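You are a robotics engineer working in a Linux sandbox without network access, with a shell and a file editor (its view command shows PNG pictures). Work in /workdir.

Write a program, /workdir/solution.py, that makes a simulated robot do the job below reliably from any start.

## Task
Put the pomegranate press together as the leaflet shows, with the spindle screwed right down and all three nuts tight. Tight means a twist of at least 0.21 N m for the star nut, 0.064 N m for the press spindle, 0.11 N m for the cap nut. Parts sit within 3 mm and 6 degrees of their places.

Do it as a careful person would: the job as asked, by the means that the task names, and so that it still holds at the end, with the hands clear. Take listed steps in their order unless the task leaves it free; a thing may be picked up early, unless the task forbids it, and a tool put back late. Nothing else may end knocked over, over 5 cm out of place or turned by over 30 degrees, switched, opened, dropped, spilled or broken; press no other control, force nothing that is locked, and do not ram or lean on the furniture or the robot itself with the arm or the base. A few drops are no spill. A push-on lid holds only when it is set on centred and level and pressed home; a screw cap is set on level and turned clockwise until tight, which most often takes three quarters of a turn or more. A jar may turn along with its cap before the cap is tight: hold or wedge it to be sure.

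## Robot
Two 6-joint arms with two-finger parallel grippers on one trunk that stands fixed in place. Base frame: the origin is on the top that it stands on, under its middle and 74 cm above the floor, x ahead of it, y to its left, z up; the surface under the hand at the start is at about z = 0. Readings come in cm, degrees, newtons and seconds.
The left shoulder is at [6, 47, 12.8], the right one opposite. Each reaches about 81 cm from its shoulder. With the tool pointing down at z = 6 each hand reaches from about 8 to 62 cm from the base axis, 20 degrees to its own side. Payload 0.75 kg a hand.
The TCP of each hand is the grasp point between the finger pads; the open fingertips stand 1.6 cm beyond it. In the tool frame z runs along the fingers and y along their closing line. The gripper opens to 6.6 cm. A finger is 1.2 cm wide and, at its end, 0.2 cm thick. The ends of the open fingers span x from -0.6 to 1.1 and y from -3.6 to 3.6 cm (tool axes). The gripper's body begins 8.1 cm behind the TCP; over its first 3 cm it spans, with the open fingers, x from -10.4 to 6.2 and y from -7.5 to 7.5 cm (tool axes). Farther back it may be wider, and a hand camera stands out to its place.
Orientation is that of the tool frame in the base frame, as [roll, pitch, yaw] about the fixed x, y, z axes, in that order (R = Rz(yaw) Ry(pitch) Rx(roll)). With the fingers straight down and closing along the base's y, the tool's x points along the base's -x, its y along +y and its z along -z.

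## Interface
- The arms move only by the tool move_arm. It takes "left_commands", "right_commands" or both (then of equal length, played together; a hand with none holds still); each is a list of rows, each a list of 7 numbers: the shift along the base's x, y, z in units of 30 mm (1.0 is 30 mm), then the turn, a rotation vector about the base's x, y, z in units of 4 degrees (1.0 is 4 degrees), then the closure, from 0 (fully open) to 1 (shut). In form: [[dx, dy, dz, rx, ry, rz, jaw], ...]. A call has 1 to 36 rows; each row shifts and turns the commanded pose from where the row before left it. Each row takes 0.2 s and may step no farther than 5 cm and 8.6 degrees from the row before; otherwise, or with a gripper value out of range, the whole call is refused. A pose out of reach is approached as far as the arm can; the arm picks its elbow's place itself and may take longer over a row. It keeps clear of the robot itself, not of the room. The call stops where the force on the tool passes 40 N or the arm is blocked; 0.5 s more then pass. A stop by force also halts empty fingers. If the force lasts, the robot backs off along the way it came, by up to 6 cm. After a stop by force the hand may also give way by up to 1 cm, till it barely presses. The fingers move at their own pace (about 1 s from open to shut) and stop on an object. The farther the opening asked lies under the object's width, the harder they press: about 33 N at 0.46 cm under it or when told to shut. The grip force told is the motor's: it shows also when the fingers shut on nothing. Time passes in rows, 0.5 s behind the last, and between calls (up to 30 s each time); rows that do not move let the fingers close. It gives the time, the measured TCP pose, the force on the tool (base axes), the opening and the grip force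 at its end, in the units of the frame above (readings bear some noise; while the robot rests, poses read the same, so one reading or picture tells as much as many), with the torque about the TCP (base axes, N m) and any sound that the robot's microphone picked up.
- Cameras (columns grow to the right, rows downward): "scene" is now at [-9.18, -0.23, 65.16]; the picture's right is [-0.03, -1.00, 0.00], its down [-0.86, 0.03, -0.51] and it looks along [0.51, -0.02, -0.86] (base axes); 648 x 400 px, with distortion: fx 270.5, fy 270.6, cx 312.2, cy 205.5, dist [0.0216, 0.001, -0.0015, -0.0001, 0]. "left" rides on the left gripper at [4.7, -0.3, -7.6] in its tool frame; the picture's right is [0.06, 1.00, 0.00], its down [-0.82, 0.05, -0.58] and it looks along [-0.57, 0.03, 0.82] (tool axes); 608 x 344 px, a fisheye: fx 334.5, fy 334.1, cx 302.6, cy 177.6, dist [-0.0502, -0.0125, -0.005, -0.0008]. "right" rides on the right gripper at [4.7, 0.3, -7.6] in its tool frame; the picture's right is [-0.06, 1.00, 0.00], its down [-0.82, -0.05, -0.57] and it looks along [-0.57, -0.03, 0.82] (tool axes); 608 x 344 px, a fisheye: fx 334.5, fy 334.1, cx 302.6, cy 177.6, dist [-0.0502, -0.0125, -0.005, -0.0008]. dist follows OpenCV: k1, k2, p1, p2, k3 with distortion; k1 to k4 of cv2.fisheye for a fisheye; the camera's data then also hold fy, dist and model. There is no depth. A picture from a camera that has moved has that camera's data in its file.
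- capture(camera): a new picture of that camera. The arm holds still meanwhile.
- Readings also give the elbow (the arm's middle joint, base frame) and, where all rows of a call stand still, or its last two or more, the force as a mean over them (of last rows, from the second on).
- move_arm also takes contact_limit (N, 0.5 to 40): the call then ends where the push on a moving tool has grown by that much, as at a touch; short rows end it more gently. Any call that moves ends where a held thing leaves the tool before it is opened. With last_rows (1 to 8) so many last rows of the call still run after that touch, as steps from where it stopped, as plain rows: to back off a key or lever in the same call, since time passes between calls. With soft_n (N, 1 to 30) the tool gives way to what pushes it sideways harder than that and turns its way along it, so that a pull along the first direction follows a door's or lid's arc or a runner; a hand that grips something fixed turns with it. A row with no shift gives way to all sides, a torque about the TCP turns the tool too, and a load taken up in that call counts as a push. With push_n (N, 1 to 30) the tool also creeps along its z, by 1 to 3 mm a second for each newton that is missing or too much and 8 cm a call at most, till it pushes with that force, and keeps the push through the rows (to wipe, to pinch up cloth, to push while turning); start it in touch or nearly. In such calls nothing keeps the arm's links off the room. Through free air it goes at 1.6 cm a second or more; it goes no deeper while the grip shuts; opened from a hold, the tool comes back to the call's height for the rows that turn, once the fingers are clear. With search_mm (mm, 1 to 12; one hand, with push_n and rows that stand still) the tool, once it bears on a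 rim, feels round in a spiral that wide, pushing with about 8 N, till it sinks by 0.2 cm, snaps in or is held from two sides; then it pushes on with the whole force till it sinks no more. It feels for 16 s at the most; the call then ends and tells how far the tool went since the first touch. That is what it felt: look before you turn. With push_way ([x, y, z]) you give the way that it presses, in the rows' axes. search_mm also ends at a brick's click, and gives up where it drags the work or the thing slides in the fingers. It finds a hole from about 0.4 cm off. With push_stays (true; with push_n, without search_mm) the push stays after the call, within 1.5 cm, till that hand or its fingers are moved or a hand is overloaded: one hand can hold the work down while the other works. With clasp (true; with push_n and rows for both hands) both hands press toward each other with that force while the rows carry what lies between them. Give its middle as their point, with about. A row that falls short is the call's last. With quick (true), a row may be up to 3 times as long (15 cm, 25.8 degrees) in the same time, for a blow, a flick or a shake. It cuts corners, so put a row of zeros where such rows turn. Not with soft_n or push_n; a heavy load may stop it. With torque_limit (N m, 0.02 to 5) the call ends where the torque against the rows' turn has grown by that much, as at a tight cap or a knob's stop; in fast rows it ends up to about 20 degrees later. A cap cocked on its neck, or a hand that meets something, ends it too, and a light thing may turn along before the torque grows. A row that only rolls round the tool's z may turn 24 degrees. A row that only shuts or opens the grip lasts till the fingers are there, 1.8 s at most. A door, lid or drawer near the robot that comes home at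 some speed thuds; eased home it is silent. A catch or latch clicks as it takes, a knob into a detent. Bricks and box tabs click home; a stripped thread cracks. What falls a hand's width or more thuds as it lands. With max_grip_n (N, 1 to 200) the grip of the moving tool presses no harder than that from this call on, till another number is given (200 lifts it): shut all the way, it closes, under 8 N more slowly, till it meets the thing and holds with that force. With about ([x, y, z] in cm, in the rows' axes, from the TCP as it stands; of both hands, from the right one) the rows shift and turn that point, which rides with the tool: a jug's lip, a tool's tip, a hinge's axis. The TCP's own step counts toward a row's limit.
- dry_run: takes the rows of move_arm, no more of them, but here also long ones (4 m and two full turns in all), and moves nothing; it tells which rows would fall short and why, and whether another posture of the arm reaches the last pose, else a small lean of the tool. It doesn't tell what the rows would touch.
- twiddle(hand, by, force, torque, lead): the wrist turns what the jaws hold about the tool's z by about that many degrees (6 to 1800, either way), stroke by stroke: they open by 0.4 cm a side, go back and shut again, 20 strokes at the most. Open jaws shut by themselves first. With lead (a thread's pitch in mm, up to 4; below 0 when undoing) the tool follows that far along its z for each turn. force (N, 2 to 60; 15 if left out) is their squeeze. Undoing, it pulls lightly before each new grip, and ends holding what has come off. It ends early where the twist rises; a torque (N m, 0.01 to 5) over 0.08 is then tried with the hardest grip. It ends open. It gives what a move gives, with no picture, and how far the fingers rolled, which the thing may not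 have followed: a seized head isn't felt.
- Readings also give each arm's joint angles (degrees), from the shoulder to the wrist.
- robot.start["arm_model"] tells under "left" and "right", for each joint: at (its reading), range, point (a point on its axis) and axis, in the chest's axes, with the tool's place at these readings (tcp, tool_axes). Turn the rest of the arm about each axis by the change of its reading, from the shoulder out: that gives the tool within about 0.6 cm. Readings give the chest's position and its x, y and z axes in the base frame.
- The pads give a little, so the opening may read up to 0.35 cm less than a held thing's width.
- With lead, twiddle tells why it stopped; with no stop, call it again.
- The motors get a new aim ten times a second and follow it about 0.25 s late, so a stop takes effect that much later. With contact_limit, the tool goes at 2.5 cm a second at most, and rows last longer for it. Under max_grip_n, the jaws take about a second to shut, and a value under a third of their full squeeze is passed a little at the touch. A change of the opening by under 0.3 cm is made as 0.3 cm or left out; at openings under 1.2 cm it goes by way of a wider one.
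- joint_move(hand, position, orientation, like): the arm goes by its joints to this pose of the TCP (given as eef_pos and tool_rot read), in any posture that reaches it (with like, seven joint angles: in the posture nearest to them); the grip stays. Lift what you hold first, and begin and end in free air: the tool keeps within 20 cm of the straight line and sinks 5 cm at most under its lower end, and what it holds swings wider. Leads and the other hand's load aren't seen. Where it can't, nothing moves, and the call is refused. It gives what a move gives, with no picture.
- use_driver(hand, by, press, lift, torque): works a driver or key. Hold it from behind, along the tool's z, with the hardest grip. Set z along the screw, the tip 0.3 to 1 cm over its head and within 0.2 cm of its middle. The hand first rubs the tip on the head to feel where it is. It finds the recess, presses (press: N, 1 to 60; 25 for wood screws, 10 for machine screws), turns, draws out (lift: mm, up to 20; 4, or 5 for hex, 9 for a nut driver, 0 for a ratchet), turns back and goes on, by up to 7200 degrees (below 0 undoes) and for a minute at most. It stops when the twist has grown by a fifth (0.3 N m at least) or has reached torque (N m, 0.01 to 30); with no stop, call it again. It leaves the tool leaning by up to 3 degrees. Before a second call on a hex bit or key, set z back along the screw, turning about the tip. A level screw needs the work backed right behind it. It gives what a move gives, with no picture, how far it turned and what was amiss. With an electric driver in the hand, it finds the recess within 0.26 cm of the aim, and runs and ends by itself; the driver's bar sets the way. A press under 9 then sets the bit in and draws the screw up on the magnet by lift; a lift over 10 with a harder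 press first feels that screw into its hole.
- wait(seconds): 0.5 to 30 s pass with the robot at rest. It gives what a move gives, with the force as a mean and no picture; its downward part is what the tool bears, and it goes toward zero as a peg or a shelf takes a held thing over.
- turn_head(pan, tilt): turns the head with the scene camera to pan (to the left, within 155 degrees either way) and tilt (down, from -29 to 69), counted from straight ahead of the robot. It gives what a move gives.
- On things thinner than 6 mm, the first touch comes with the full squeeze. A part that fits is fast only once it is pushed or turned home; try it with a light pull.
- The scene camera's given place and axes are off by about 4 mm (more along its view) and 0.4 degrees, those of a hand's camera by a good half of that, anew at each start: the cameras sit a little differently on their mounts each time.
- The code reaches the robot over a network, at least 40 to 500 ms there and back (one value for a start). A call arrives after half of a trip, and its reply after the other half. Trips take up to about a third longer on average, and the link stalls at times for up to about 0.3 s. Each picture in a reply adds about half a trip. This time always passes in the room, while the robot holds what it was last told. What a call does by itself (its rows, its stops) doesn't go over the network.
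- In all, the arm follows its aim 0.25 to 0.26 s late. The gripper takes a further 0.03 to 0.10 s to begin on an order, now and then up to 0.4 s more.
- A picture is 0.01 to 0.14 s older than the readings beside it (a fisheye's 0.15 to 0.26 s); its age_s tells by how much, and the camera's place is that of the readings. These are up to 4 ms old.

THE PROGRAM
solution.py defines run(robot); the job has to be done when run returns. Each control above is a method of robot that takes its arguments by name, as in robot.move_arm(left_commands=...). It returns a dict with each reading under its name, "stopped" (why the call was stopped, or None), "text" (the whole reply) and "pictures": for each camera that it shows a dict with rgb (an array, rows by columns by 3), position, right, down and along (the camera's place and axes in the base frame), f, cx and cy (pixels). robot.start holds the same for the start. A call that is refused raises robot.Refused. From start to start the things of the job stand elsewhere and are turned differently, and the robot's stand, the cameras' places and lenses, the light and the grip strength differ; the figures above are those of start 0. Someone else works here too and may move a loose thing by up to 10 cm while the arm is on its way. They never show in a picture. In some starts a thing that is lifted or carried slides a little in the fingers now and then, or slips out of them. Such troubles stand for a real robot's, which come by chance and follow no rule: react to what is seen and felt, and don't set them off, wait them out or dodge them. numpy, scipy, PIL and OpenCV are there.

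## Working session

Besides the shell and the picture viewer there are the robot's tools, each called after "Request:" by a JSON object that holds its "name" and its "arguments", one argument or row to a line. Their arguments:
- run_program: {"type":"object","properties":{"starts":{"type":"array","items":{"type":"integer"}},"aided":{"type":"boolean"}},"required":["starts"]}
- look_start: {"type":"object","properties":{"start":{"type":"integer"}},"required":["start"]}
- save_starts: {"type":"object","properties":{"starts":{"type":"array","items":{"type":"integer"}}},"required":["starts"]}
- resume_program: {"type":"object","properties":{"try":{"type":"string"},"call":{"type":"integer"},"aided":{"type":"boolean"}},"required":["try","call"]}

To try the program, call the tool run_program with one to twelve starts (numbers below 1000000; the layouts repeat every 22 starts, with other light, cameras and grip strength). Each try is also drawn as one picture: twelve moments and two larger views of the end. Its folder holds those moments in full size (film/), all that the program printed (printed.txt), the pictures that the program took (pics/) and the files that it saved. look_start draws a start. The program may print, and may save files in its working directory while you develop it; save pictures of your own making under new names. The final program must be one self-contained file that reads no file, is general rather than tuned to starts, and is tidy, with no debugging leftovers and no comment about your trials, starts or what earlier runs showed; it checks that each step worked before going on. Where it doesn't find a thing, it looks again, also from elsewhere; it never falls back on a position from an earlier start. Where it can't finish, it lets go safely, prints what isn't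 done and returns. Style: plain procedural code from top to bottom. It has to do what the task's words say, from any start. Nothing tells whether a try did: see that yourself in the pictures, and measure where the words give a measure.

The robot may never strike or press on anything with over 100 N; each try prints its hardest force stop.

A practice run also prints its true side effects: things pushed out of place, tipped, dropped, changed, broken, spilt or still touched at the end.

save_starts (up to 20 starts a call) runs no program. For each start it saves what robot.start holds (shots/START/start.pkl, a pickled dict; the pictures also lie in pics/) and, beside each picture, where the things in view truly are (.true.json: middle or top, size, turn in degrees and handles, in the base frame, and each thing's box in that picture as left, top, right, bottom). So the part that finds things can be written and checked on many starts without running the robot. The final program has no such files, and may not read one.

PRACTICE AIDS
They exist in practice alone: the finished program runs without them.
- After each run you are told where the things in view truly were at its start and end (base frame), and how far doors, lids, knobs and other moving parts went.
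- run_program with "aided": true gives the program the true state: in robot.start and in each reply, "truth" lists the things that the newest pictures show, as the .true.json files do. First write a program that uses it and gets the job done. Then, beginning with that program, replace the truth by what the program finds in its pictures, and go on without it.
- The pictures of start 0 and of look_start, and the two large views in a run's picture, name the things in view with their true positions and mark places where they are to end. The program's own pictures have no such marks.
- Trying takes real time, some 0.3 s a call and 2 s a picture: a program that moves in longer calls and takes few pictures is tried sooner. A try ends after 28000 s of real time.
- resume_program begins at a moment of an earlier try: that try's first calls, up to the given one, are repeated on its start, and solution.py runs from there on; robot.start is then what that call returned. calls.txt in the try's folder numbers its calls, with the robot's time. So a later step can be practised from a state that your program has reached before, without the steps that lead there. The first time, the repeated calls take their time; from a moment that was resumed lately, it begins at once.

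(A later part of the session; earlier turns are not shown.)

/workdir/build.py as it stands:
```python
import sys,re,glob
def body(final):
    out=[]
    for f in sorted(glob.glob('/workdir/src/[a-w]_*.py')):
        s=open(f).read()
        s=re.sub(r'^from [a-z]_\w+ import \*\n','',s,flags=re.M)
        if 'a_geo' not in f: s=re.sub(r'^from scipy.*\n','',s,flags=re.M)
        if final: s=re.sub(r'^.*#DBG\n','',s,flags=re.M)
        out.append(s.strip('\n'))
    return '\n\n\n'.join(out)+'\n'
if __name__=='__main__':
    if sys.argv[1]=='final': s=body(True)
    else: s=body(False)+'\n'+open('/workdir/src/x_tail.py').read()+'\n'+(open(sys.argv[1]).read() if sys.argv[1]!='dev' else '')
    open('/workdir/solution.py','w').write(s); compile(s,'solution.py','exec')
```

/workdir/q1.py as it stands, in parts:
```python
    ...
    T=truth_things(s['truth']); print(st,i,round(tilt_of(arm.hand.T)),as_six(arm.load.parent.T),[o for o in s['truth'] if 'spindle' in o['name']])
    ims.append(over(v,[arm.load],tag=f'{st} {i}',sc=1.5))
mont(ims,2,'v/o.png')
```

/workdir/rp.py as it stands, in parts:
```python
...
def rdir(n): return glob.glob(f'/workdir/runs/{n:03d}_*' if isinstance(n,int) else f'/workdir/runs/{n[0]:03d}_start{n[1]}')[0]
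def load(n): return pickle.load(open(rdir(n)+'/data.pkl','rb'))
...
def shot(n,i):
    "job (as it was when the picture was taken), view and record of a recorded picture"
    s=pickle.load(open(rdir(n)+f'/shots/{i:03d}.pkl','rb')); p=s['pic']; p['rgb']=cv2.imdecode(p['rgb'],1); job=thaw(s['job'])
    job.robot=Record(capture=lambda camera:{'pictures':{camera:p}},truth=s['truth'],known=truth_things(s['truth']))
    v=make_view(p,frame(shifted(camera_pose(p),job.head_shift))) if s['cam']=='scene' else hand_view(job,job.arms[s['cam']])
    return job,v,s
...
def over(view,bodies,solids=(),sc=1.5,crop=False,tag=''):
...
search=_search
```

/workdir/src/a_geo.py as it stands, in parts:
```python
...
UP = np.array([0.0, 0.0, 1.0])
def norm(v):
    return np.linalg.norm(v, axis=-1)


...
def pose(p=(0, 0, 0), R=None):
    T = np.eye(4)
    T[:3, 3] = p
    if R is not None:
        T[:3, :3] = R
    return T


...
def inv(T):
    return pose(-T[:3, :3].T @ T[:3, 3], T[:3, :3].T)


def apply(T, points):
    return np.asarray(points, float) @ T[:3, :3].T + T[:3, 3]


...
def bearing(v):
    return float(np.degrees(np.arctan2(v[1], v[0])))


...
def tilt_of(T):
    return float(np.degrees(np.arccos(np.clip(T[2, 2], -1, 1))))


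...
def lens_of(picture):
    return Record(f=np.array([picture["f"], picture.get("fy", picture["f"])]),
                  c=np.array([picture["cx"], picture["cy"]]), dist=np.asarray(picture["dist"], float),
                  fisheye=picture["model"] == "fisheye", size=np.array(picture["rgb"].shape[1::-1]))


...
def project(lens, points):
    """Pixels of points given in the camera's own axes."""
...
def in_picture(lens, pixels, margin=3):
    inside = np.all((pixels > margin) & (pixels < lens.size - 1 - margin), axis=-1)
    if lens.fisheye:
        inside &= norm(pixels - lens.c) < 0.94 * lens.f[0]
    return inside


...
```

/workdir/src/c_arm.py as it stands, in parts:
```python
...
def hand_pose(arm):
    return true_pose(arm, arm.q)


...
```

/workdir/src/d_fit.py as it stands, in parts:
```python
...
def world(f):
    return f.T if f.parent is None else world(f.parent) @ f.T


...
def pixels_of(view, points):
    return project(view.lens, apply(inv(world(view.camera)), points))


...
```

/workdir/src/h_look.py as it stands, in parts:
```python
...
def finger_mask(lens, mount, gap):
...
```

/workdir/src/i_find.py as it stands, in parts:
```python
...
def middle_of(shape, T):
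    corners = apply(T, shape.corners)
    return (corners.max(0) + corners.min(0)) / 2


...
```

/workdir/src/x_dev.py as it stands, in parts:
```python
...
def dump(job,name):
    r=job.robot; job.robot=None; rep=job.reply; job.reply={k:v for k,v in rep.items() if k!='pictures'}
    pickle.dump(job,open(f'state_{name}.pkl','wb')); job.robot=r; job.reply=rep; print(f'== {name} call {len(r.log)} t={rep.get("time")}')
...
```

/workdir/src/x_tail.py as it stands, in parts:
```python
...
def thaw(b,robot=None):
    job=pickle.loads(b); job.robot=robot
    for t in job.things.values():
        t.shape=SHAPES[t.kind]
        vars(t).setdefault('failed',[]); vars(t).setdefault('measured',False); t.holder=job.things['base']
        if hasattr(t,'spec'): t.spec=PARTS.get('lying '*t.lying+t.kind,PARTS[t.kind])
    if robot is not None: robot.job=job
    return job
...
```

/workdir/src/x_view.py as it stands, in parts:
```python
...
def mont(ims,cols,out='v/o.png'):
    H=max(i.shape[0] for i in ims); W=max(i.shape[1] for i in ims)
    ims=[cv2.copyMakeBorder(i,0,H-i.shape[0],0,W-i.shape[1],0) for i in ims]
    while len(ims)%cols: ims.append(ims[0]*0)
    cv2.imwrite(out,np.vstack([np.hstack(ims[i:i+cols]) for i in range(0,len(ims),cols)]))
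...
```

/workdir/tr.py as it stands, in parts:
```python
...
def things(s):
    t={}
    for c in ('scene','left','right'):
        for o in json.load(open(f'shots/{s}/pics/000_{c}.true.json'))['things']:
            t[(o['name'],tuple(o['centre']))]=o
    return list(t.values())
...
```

View /workdir/v/o.png

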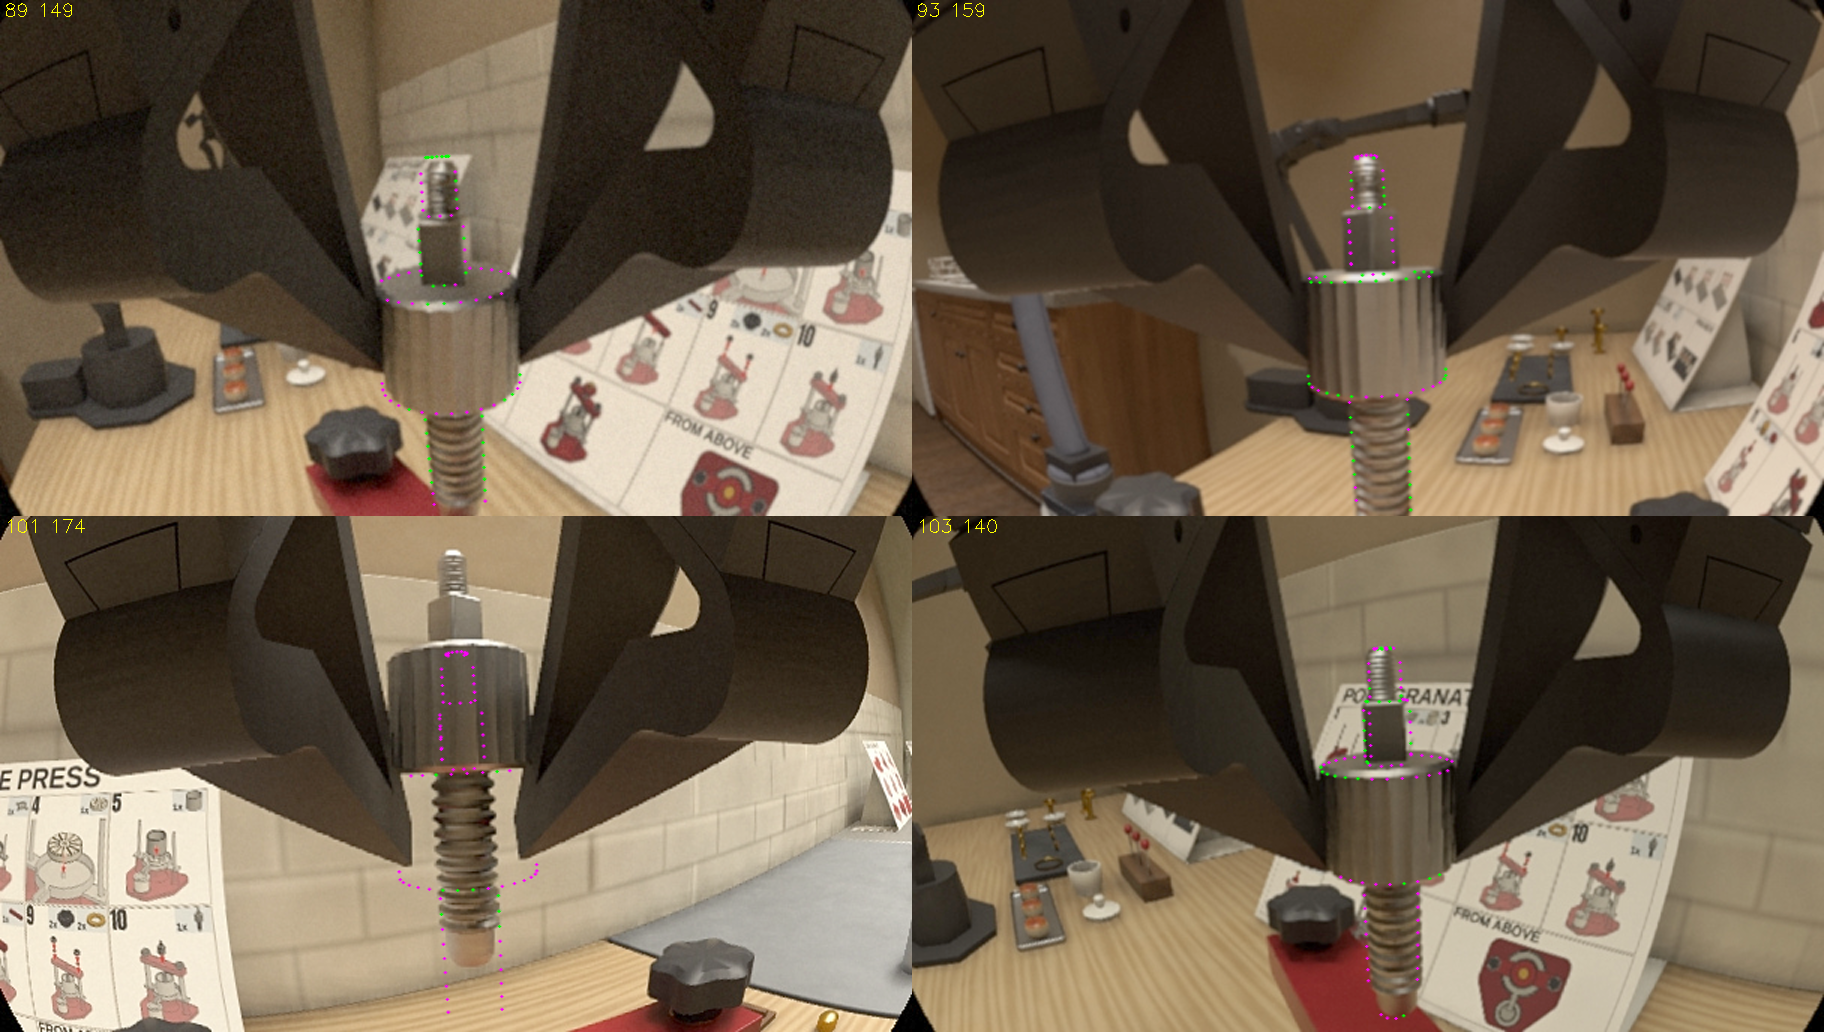

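```bash
cd /workdir && cat > q2.py <<'E'
exec(open('rp.py').read())
import re
for run,st in [(23,s) for s in (88,89,93,100,101,103,98)]+[(21,s) for s in (68,73,76,81,83)]:
    L=open(f'runs/{run:03d}_start{st}/log.txt').read(); m=re.search(r'== star 2 call \d+ shot (\d+)',L)
    if not m: continue
    e=re.search(r'== spindle call \d+ shot (\d+)',L); n=int(e[1]) if e else len(glob.glob(rdir((run,st))+'/shots/*'))
    print(run,st); known={}
    for i in range(int(m[1])+1,min(n,int(m[1])+45)):
        s=pickle.load(open(rdir((run,st))+f'/shots/{i:03d}.pkl','rb')); job=thaw(s['job']); th=job.things['spindle']; B=job.things['base']
        known.update({o['name']:o for o in s['truth']}); o=known.get('press spindle')
        if s['cam']=='scene' or th.parent is not None or o is None: continue
        tb=known['press base']['centre']; eb=apply(B.T,(0,-3.4,9.5)); 
        d=apply(th.T,(0,0,4.1))-np.array(o['centre'])-(eb-tb)*(1,1,0)
        print('  ',i,s['cam'][0],int(th.seen),int(th.measured),'along %.1f across %.1f z %.1f'%(d@th.T[:3,2],d@np.cross(UP,th.T[:3,2]),d[2]),'dir %.0f'%bearing(th.T[:3,2]),o['centre'],o['tilt'],'handtilt %.0f'%(180-tilt_of(job.arms[s['cam']].hand.T)))
E
python q2.py
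```

```text
23 88
23 89
   121 r 1 0 along -0.0 across -0.1 z -0.1 dir -10 [50.2, -45.7, 1.4] 91 handtilt 25
   122 r 1 1 along -0.2 across 0.1 z -0.1 dir -4 [50.2, -45.7, 1.4] 91 handtilt 25
   123 r 1 1 along -0.2 across 0.1 z -0.1 dir -3 [50.2, -45.7, 1.4] 91 handtilt 25
   133 r 0 0 along 18.4 across 0.4 z 18.0 dir 85 [44.2, -27.6, 1.4] 92 handtilt 15
   134 r 0 0 along 18.4 across 0.4 z 18.0 dir 85 [44.2, -27.6, 1.4] 92 handtilt 15
   136 r 1 0 along 5.5 across -24.8 z -0.1 dir 1 [44.2, -27.6, 1.4] 92 handtilt 23
   138 r 0 0 along 5.5 across -24.8 z -0.1 dir 1 [44.2, -27.6, 1.4] 92 handtilt 15
   140 r 1 0 along 0.2 across 0.2 z -0.1 dir -149 [44.2, -27.6, 1.4] 92 handtilt 20
   141 r 1 1 along 0.0 across 0.1 z -0.1 dir -152 [44.2, -27.6, 1.4] 92 handtilt 20
   142 r 1 1 along 0.0 across 0.1 z -0.1 dir -152 [44.2, -27.6, 1.4] 92 handtilt 21
   144 r 1 0 along 0.2 across -0.1 z 0.0 dir -90 [38.0, -30.0, 1.3] 90 handtilt 42
   145 r 1 1 along 0.2 across -0.3 z -0.1 dir -90 [38.0, -30.0, 1.3] 90 handtilt 44
   146 r 1 1 along 0.2 across -0.3 z -0.0 dir -90 [38.0, -30.0, 1.3] 90 handtilt 45
   155 r 1 0 along -0.2 across -0.9 z 0.0 dir -90 [39.4, -30.3, 1.3] 90 handtilt 45
   156 r 1 1 along 0.3 across -0.3 z 0.0 dir -91 [39.4, -30.3, 1.3] 90 handtilt 45
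   157 r 1 1 along 0.4 across -0.3 z 0.0 dir -91 [39.4, -30.3, 1.3] 90 handtilt 45
23 93
   119 r 1 0 along -8.3 across 25.4 z -0.0 dir 177 [53.0, -31.6, 1.3] 90 handtilt 35
   121 r 0 0 along -8.2 across 25.6 z -0.0 dir 177 [53.0, -31.6, 1.3] 90 handtilt 3
   122 r 0 0 along -8.2 across 25.6 z -0.0 dir 177 [53.0, -31.6, 1.3] 90 handtilt 15
   124 r 1 0 along 0.2 across -0.1 z 0.0 dir -127 [53.0, -31.6, 1.3] 90 handtilt 45
   125 r 1 1 along 0.1 across 0.1 z 0.1 dir -126 [53.0, -31.6, 1.3] 90 handtilt 45
   126 r 1 1 along 0.0 across 0.0 z 0.1 dir -129 [53.0, -31.7, 1.3] 90 handtilt 45
   128 r 1 0 along -0.4 across -0.1 z 0.0 dir 0 [38.5, -31.1, 1.3] 90 handtilt 35
   129 r 1 1 along -0.3 across -0.0 z 0.0 dir 1 [38.5, -31.1, 1.3] 90 handtilt 35
   130 r 1 1 along -0.3 across 0.0 z 0.1 dir 1 [38.5, -31.1, 1.3] 90 handtilt 36
   132 r 0 0 along 2.8 across 0.0 z 2.8 dir 0 [38.5, -30.0, 1.3] 90 handtilt 15
   133 r 0 0 along 2.8 across 0.0 z 2.8 dir 0 [38.5, -30.0, 1.3] 90 handtilt 15
   135 r 1 0 along 11.8 across -27.9 z 0.0 dir 1 [38.5, -30.0, 1.3] 90 handtilt 26
   137 r 0 0 along 11.8 across -27.9 z 0.0 dir 1 [38.5, -30.0, 1.3] 90 handtilt 15
   139 r 1 0 along -0.3 across 0.1 z -0.0 dir -3 [38.5, -30.0, 1.3] 90 handtilt 35
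   140 r 1 1 along -0.3 across 0.0 z 0.0 dir -2 [38.5, -30.0, 1.3] 90 handtilt 35
   141 r 1 1 along -0.4 across 0.0 z 0.1 dir -2 [38.5, -30.0, 1.3] 90 handtilt 35
   145 r 1 0 along -0.3 across -1.0 z 0.0 dir 0 [38.4, -30.1, 1.3] 90 handtilt 36
   146 r 1 1 along -0.3 across -0.0 z 0.0 dir 0 [38.4, -30.1, 1.3] 90 handtilt 35
   147 r 1 1 along -0.3 across 0.0 z 0.1 dir 1 [38.4, -30.1, 1.3] 90 handtilt 35
   156 r 1 0 along -0.6 across 0.0 z 0.0 dir 0 [38.8, -31.1, 1.3] 90 handtilt 35
   157 r 1 1 along -0.2 across -0.0 z 0.0 dir 1 [38.8, -31.1, 1.3] 90 handtilt 36
   158 r 1 1 along -0.2 across -0.0 z 0.1 dir 1 [38.8, -31.1, 1.3] 90 handtilt 35
23 100
   125 r 1 0 along -1.5 across -23.1 z -0.0 dir -71 [67.1, -29.2, 1.3] 90 handtilt 25
   127 r 0 0 along -1.7 across -23.2 z -0.0 dir -71 [67.1, -29.2, 1.3] 90 handtilt 15
   129 r 1 0 along 10.3 across 1.2 z 0.0 dir -89 [67.1, -29.2, 1.3] 90 handtilt 30
   131 r 0 0 along 10.3 across 1.2 z 0.0 dir -89 [67.1, -29.2, 1.3] 90 handtilt 15
   133 r 1 0 along 0.2 across -0.8 z -0.0 dir -78 [67.1, -29.2, 1.3] 90 handtilt 30
   134 r 1 1 along 0.2 across -0.6 z 0.0 dir -78 [67.1, -29.2, 1.3] 90 handtilt 30
   135 r 1 1 along 0.2 across -0.6 z 0.0 dir -78 [67.1, -29.2, 1.3] 90 handtilt 30
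   137 r 1 0 along -0.1 across 0.3 z 0.0 dir 60 [14.5, -12.3, 1.3] 90 handtilt 35
   138 r 1 1 along -2.1 across 0.6 z -0.0 dir 65 [14.5, -12.3, 1.3] 90 handtilt 35
   139 r 1 1 along -2.0 across 0.9 z -0.0 dir 63 [14.5, -12.3, 1.3] 90 handtilt 35
23 101
   136 r 1 0 along -1.7 across -0.4 z -0.0 dir 130 [60.7, -38.1, 1.3] 90 handtilt 35
   137 r 1 1 along -1.7 across -0.0 z 0.0 dir 120 [60.7, -38.1, 1.3] 90 handtilt 35
   138 r 1 1 along -1.7 across -0.0 z 0.0 dir 119 [60.7, -38.1, 1.3] 90 handtilt 35
   146 r 0 0 along 17.8 across 0.2 z 17.7 dir 93 [46.1, -13.2, 1.3] 90 handtilt 15
   147 r 0 0 along 17.8 across 0.2 z 17.7 dir 93 [46.1, -13.2, 1.3] 90 handtilt 15
   148 r 0 0 along 17.8 across 0.2 z 17.7 dir 93 [46.1, -13.2, 1.3] 90 handtilt 16
   150 r 1 0 along 4.3 across -39.4 z 0.0 dir 3 [46.1, -13.2, 1.3] 90 handtilt 25
   151 r 1 1 along 3.5 across -39.3 z 0.0 dir 2 [46.1, -13.2, 1.3] 90 handtilt 25
   152 r 1 1 along 2.8 across -39.3 z -0.0 dir 2 [46.1, -13.2, 1.3] 90 handtilt 25
   154 r 1 1 along 2.6 across -39.3 z -0.0 dir 2 [46.1, -13.2, 1.3] 90 handtilt 35
   156 r 1 1 along 4.7 across -39.4 z -0.0 dir 2 [46.1, -13.2, 1.3] 90 handtilt 25
   157 r 1 1 along 3.3 across -39.3 z -0.0 dir 2 [46.1, -13.2, 1.3] 90 handtilt 25
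   158 r 1 1 along 2.6 across -39.3 z -0.1 dir 2 [46.1, -13.2, 1.3] 90 handtilt 25
   160 r 1 1 along 2.2 across -39.3 z -0.1 dir 2 [46.1, -13.2, 1.3] 90 handtilt 0
   162 r 0 1 along 2.2 across -39.3 z -0.1 dir 2 [46.1, -13.2, 1.3] 90 handtilt 15
   163 r 0 1 along 2.2 across -39.3 z -0.1 dir 2 [46.1, -13.2, 1.3] 90 handtilt 16
   164 r 0 1 along 2.2 across -39.3 z -0.1 dir 2 [46.1, -13.2, 1.3] 90 handtilt 15
   165 r 0 1 along 2.2 across -39.3 z -0.1 dir 2 [46.1, -13.2, 1.3] 90 handtilt 15
   167 r 1 0 along -0.1 across -0.8 z 0.0 dir 3 [46.1, -13.2, 1.3] 90 handtilt 12
   168 r 1 1 along -0.3 across 0.0 z 0.0 dir -7 [46.1, -13.2, 1.3] 90 handtilt 0
   169 r 1 1 along -0.2 across 0.1 z 0.1 dir -7 [46.1, -13.2, 1.3] 90 handtilt 0
   171 r 1 0 along -0.3 across 0.1 z 0.0 dir 60 [14.9, -12.8, 1.3] 90 handtilt 35
   172 r 1 1 along -2.5 across 0.8 z -0.0 dir 55 [14.9, -12.8, 1.3] 90 handtilt 35
   173 r 1 1 along -2.3 across 0.7 z -0.0 dir 55 [14.9, -12.8, 1.3] 90 handtilt 35
23 103
   137 r 1 0 along 0.0 across 0.0 z 0.0 dir 83 [43.5, -35.6, 4.9] 0 handtilt 20
   138 r 1 1 along 0.0 across 0.0 z 0.0 dir 86 [43.5, -35.6, 4.9] 0 handtilt 45
   139 r 1 1 along -0.1 across 0.0 z -0.1 dir 102 [43.5, -35.6, 4.9] 0 handtilt 45
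   147 r 0 0 along 18.8 across -0.4 z 18.2 dir 91 [15.6, -35.7, 1.3] 90 handtilt 15
   148 r 0 0 along 18.8 across -0.4 z 18.2 dir 91 [15.6, -35.7, 1.3] 90 handtilt 15
   150 r 1 0 along -1.0 across 53.1 z 0.0 dir -87 [15.6, -35.7, 1.3] 90 handtilt 30
   152 r 0 0 along -1.0 across 53.1 z 0.0 dir -87 [15.6, -35.7, 1.3] 90 handtilt 10
   154 r 1 0 along 26.3 across -35.2 z 0.0 dir 92 [15.6, -35.7, 1.3] 90 handtilt 22
   156 r 0 0 along 26.3 across -35.2 z 0.0 dir 92 [15.6, -35.7, 1.3] 90 handtilt 3
   157 r 0 0 along 26.3 across -35.2 z 0.0 dir 92 [15.6, -35.7, 1.3] 90 handtilt 16
   158 r 0 0 along 26.3 across -35.2 z 0.0 dir 92 [15.6, -35.7, 1.3] 90 handtilt 2
   159 r 0 0 along 26.3 across -35.2 z 0.0 dir 92 [15.6, -35.7, 1.3] 90 handtilt 4
   160 r 0 0 along 26.3 across -35.2 z 0.0 dir 92 [15.6, -35.7, 1.3] 90 handtilt 10
   161 r 0 0 along 26.3 across -35.2 z 0.0 dir 92 [15.6, -35.7, 1.3] 90 handtilt 14
   162 r 0 0 along 26.3 across -35.2 z 0.0 dir 92 [15.6, -35.7, 1.3] 90 handtilt 14
   163 r 0 0 along 26.3 across -35.2 z 0.0 dir 92 [15.6, -35.7, 1.3] 90 handtilt 15
   165 r 1 0 along 32.2 across -17.0 z 0.0 dir 0 [15.6, -35.7, 1.3] 90 handtilt 35
   166 r 1 1 along 32.7 across -17.6 z 0.0 dir 2 [15.6, -35.7, 1.3] 90 handtilt 35
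   167 r 1 1 along 33.3 across -17.6 z 0.0 dir 1 [15.6, -35.7, 1.3] 90 handtilt 35
   169 r 1 1 along 33.1 across -17.6 z 0.0 dir 1 [15.6, -35.7, 1.3] 90 handtilt 25
   170 r 1 1 along 31.2 across -17.4 z 0.0 dir 1 [15.6, -35.7, 1.3] 90 handtilt 25
   171 r 1 1 along 31.3 across -17.6 z 0.0 dir 2 [15.6, -35.7, 1.3] 90 handtilt 25
   173 r 1 1 along 31.1 across -17.5 z -0.0 dir 1 [15.6, -35.7, 1.3] 90 handtilt 0
   175 r 0 1 along 31.1 across -17.5 z -0.0 dir 1 [15.6, -35.7, 1.3] 90 handtilt 15
   176 r 0 1 along 31.1 across -17.5 z -0.0 dir 1 [15.6, -35.7, 1.3] 90 handtilt 15
   177 r 0 1 along 31.1 across -17.5 z -0.0 dir 1 [15.6, -35.7, 1.3] 90 handtilt 15
   178 r 0 1 along 31.1 across -17.5 z -0.0 dir 1 [15.6, -35.7, 1.3] 90 handtilt 16
23 98
   119 r 1 0 along -0.0 across 0.0 z -0.0 dir 5 [47.3, -40.0, 4.9] 3 handtilt 20
   120 r 1 1 along -0.0 across -0.0 z -0.0 dir 151 [47.3, -40.0, 4.9] 3 handtilt 45
   121 r 1 1 along -0.0 across -0.0 z -0.0 dir 156 [47.3, -40.0, 4.9] 3 handtilt 44
21 68
   109 r 1 0 along -0.1 across -0.1 z 0.0 dir 164 [49.2, -46.9, 1.3] 90 handtilt 47
   110 r 1 0 along -0.1 across -0.1 z 0.0 dir 162 [49.2, -46.9, 1.3] 90 handtilt 47
   111 r 1 0 along -0.2 across -0.2 z 0.1 dir 162 [49.2, -46.9, 1.3] 90 handtilt 47
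   115 r 1 0 along 0.1 across 0.0 z 0.1 dir -90 [41.2, -54.7, 4.9] 0 handtilt 0
   116 r 1 0 along 0.0 across 0.0 z 0.0 dir -24 [41.2, -54.7, 4.9] 0 handtilt 0
   117 r 1 0 along -0.0 across 0.0 z -0.0 dir -2 [41.2, -54.7, 4.9] 0 handtilt 0
   122 r 1 0 along 2.8 across 0.0 z 2.8 dir 0 [15.5, -19.7, 1.3] 90 handtilt 0
   124 r 0 0 along 2.8 across 0.0 z 2.8 dir 0 [15.5, -19.7, 1.3] 90 handtilt 14
   126 r 1 0 along 0.5 across -0.1 z -0.0 dir -84 [15.5, -19.7, 1.3] 90 handtilt 0
   127 r 1 0 along 0.6 across -0.1 z -0.0 dir -88 [15.5, -19.7, 1.3] 90 handtilt 0
   128 r 1 0 along 0.6 across 0.5 z 0.0 dir -88 [15.5, -19.7, 1.3] 90 handtilt 0
   130 r 0 0 along 0.5 across 0.5 z 0.0 dir -88 [15.5, -19.7, 1.3] 90 handtilt 15
   131 r 0 0 along 0.5 across 0.5 z 0.0 dir -88 [15.5, -19.7, 1.3] 90 handtilt 15
   132 r 0 0 along 0.5 across 0.5 z 0.0 dir -88 [15.5, -19.7, 1.3] 90 handtilt 15
   133 r 0 0 along 0.5 across 0.5 z 0.0 dir -88 [15.5, -19.7, 1.3] 90 handtilt 15
   134 r 0 0 along 0.5 across 0.5 z 0.0 dir -88 [15.5, -19.7, 1.3] 90 handtilt 10
   135 r 0 0 along 0.5 across 0.5 z 0.0 dir -88 [15.5, -19.7, 1.3] 90 handtilt 14
   136 r 0 0 along 0.5 across 0.5 z 0.0 dir -88 [15.5, -19.7, 1.3] 90 handtilt 28
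   137 r 0 0 along 0.5 across 0.5 z 0.0 dir -88 [15.5, -19.7, 1.3] 90 handtilt 16
   138 r 0 0 along 0.5 across 0.5 z 0.0 dir -88 [15.5, -19.7, 1.3] 90 handtilt 15
   140 r 1 0 along 27.4 across -53.9 z 0.0 dir 3 [15.5, -19.7, 1.3] 90 handtilt 37
   142 r 0 0 along 27.4 across -53.9 z 0.0 dir 3 [15.5, -19.7, 1.3] 90 handtilt 15
   143 r 0 0 along 27.4 across -53.9 z 0.0 dir 3 [15.5, -19.7, 1.3] 90 handtilt 15
   144 r 0 0 along 27.4 across -53.9 z 0.0 dir 3 [15.5, -19.7, 1.3] 90 handtilt 15
   145 r 0 0 along 27.4 across -53.9 z 0.0 dir 3 [15.5, -19.7, 1.3] 90 handtilt 16
   147 r 1 0 along -51.5 across 50.0 z -0.0 dir 177 [15.5, -19.7, 1.3] 90 handtilt 19
   149 r 0 0 along -51.5 across 50.0 z -0.0 dir 177 [15.5, -19.7, 1.3] 90 handtilt 15
   150 r 0 0 along -51.5 across 50.0 z -0.0 dir 177 [15.5, -19.7, 1.3] 90 handtilt 16
   151 r 0 0 along -51.5 across 50.0 z -0.0 dir 177 [15.5, -19.7, 1.3] 90 handtilt 15
   152 r 0 0 along -51.5 across 50.0 z -0.0 dir 177 [15.5, -19.7, 1.3] 90 handtilt 15
21 73
   119 r 1 0 along 0.2 across 0.5 z -0.0 dir 123 [55.7, -35.4, 1.3] 90 handtilt 29
   120 r 1 0 along 0.2 across -0.1 z -0.0 dir 121 [55.7, -35.4, 1.3] 90 handtilt 29
   121 r 1 0 along 0.2 across -0.1 z 0.0 dir 122 [55.7, -35.4, 1.3] 90 handtilt 29
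   125 r 1 0 along -0.2 across 1.0 z 0.0 dir 0 [13.4, -13.2, 1.3] 90 handtilt 20
   126 r 1 0 along -0.2 across -0.0 z 0.0 dir 0 [13.4, -13.2, 1.3] 90 handtilt 45
   127 r 1 0 along -0.3 across 0.0 z 0.1 dir 0 [13.4, -13.2, 1.3] 90 handtilt 45
   131 r 1 0 along 0.1 across -0.0 z 0.1 dir -46 [46.6, -40.0, 4.9] 0 handtilt 0
   132 r 1 0 along 0.0 across -0.0 z 0.0 dir -95 [46.6, -40.0, 4.9] 0 handtilt 0
   133 r 1 0 along -0.0 across -0.0 z -0.0 dir -75 [46.6, -40.0, 4.9] 0 handtilt 0
21 76
   121 r 1 0 along -0.0 across 0.0 z -0.0 dir -50 [46.5, -40.0, 4.9] 0 handtilt 0
   122 r 1 0 along -0.0 across -0.0 z -0.0 dir -47 [46.5, -40.0, 4.9] 0 handtilt 0
   123 r 1 0 along -0.1 across -0.0 z -0.1 dir -54 [46.5, -40.0, 4.9] 0 handtilt 0
21 81
   129 r 1 0 along -0.0 across 0.0 z -0.0 dir 56 [41.6, -34.9, 4.9] 0 handtilt 0
   130 r 1 0 along -0.0 across 0.0 z -0.0 dir 35 [41.6, -34.9, 4.9] 0 handtilt 0
   131 r 1 0 along -0.1 across 0.0 z -0.1 dir 48 [41.6, -34.9, 4.9] 0 handtilt 0
   136 r 1 0 along 2.8 across 0.0 z 2.8 dir 0 [9.1, -10.9, 1.3] 90 handtilt 1
   138 r 0 0 along 2.8 across 0.0 z 2.8 dir 0 [9.1, -10.9, 1.3] 90 handtilt 15
   139 r 0 0 along 2.8 across 0.0 z 2.8 dir 0 [9.1, -10.9, 1.3] 90 handtilt 15
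   140 r 0 0 along 2.8 across 0.0 z 2.8 dir 0 [9.1, -10.9, 1.3] 90 handtilt 15
   141 r 0 0 along 2.8 across 0.0 z 2.8 dir 0 [9.1, -10.9, 1.3] 90 handtilt 10
   142 r 0 0 along 2.8 across 0.0 z 2.8 dir 0 [9.1, -10.9, 1.3] 90 handtilt 15
   144 r 1 0 along 39.4 across -43.5 z 0.0 dir 3 [9.1, -10.9, 1.3] 90 handtilt 29
   146 r 0 0 along 39.3 across -43.5 z 0.0 dir 3 [9.1, -10.9, 1.3] 90 handtilt 15
   147 r 0 0 along 39.3 across -43.5 z 0.0 dir 3 [9.1, -10.9, 1.3] 90 handtilt 15
21 83
   127 r 1 0 along -0.0 across 0.0 z -0.0 dir -39 [49.6, -40.7, 4.9] 0 handtilt 0
   128 r 1 0 along -0.0 across -0.0 z -0.0 dir -50 [49.6, -40.7, 4.9] 0 handtilt 0
   129 r 1 0 along -0.0 across -0.0 z -0.0 dir -47 [49.6, -40.7, 4.9] 0 handtilt 1
```

```bash
cd /workdir && cat > q3.py <<'E'
exec(open('rp.py').read())
ims=[]
for run,st,i in eval(sys.argv[1]):
    job,v,s=shot((run,st),i); j2=thaw(pickle.load(open(rdir((run,st))+f'/shots/{i+1:03d}.pkl','rb'))['job']); th=j2.things[sys.argv[2]]
    if th.parent is not None: th=job.things[sys.argv[2]]
    im=over(v,[th],tag='',sc=2)
    c=pixels_of(v,middle_of(th.shape,world(th))); c=(v.lens.size-c)*2; x,y=np.clip(c,(220,170),v.lens.size*2-(220,170)).astype(int)
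    im=im[y-170:y+170,x-220:x+220].copy(); cv2.putText(im,f'{st} {i}',(4,16),0,.6,(0,0,255),2); ims.append(im)
mont(ims,4,'v/o.png')
E
python q3.py '[(23,100,137),(23,100,138),(23,101,136),(23,101,137),(23,101,171),(23,101,172),(23,101,151),(23,103,166),(23,93,119),(23,100,125),(23,100,129),(23,89,136),(23,100,134),(23,89,145),(23,93,129),(21,68,127)]' spindle
```

```text
(no output)
```

View /workdir/v/o.png

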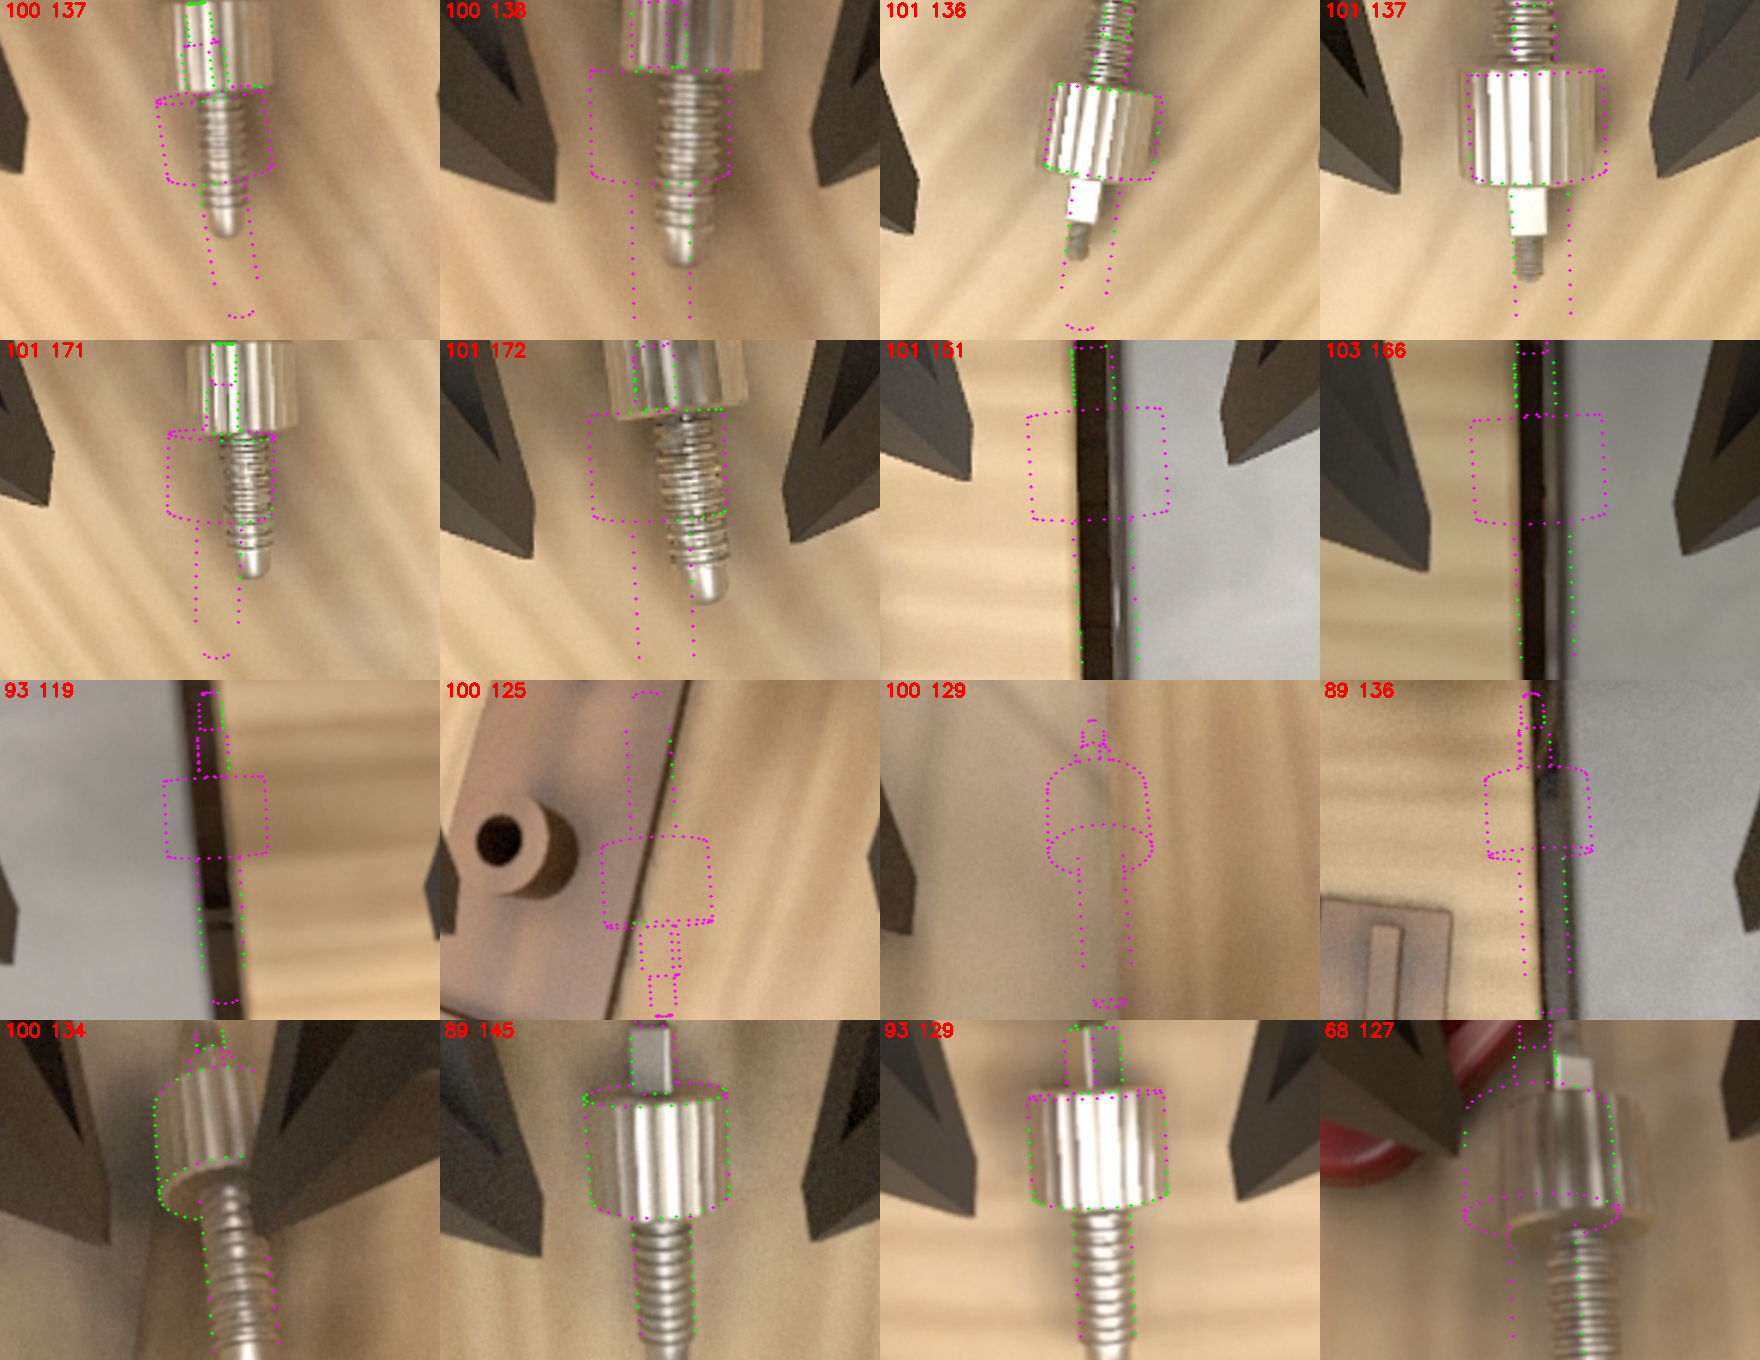

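```bash
cd /workdir && grep -n "curves" src/*.py | grep -v "^src/b_solid" ; cat > sp0.py <<'E'
exec(open('rp.py').read())
I=[];N=[]
for d in sorted(glob.glob('runs/02[0-9]_start*')):
    run,st=int(d[5:8]),int(d.split('start')[1]); known={}
    for f in sorted(glob.glob(d+'/shots/*.pkl')):
        s=pickle.load(open(f,'rb')); i=int(f[-7:-4])
        if s['job'] is None or not s['truth']: continue
        known.update({o['name']:o for o in s['truth']})
        if s['cam']=='scene': continue
        job=thaw(s['job']); arm=job.arms[s['cam']]; B=job.things['base']
        if not arm.calibrated or arm.load is not None: continue
        o=known.get('press spindle')
        if o is None: 
            continue
        sh=(apply(B.T,(0,-3.4,9.5))-known['press base']['centre'])*(1,1,0)
        c=np.array(o['centre'])+sh; p=s['pic']; cam=hand_pose(arm)@arm.mount; l=apply(inv(cam),c)
        p['rgb']=np.zeros((344,608,3),np.uint8); px=project(lens_of(p),l)
        vis=l[2]>0 and in_picture(lens_of(p),px,25) and finger_mask(lens_of(p),arm.mount,arm.gap)[int(px[1]),int(px[0])]==0
        if vis and 60<o['tilt']<120 and norm(l)<42 and any(x['name']=='press spindle' for x in s['truth']): I.append((run,st,i,c,norm(l),180-tilt_of(pose(R=np.array([[1,0,0],[0,1,0],[0,0,1.]])) ),np.degrees(np.arccos((cam[2,3]-c[2])/norm(l)))))
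        elif not vis and cam[2,3]>22 and tilt_of(cam)>150: N.append((run,st,i))
pickle.dump((I,N),open('v/spshots.pkl','wb'))
print(len(I),len(N),np.histogram([i[4] for i in I],[0,12,16,20,25,30,35,42])[0]); import collections; print(collections.Counter((i[0],i[1]) for i in I))
E
python sp0.py
```

```text
src/d_fit.py:49:    points, tangents, curves = edges_seen_from(body.shape, apply(inv(T), world(view.camera)[:3, 3]))
src/d_fit.py:62:                  normals=unit(along[index])[:, ::-1] * (1, -1), curves=curves[index], total=len(points))
223 232 [23 31 40 31 39 30 29]
Counter({(23, 89): 34, (23, 93): 26, (21, 68): 22, (23, 101): 21, (23, 109): 20, (21, 66): 13, (21, 73): 12, (23, 106): 12, (23, 100): 11, (23, 88): 11, (21, 70): 8, (21, 75): 8, (23, 95): 8, (21, 81): 6, (23, 104): 5, (23, 97): 4, (20, 2): 1, (20, 4): 1})
```

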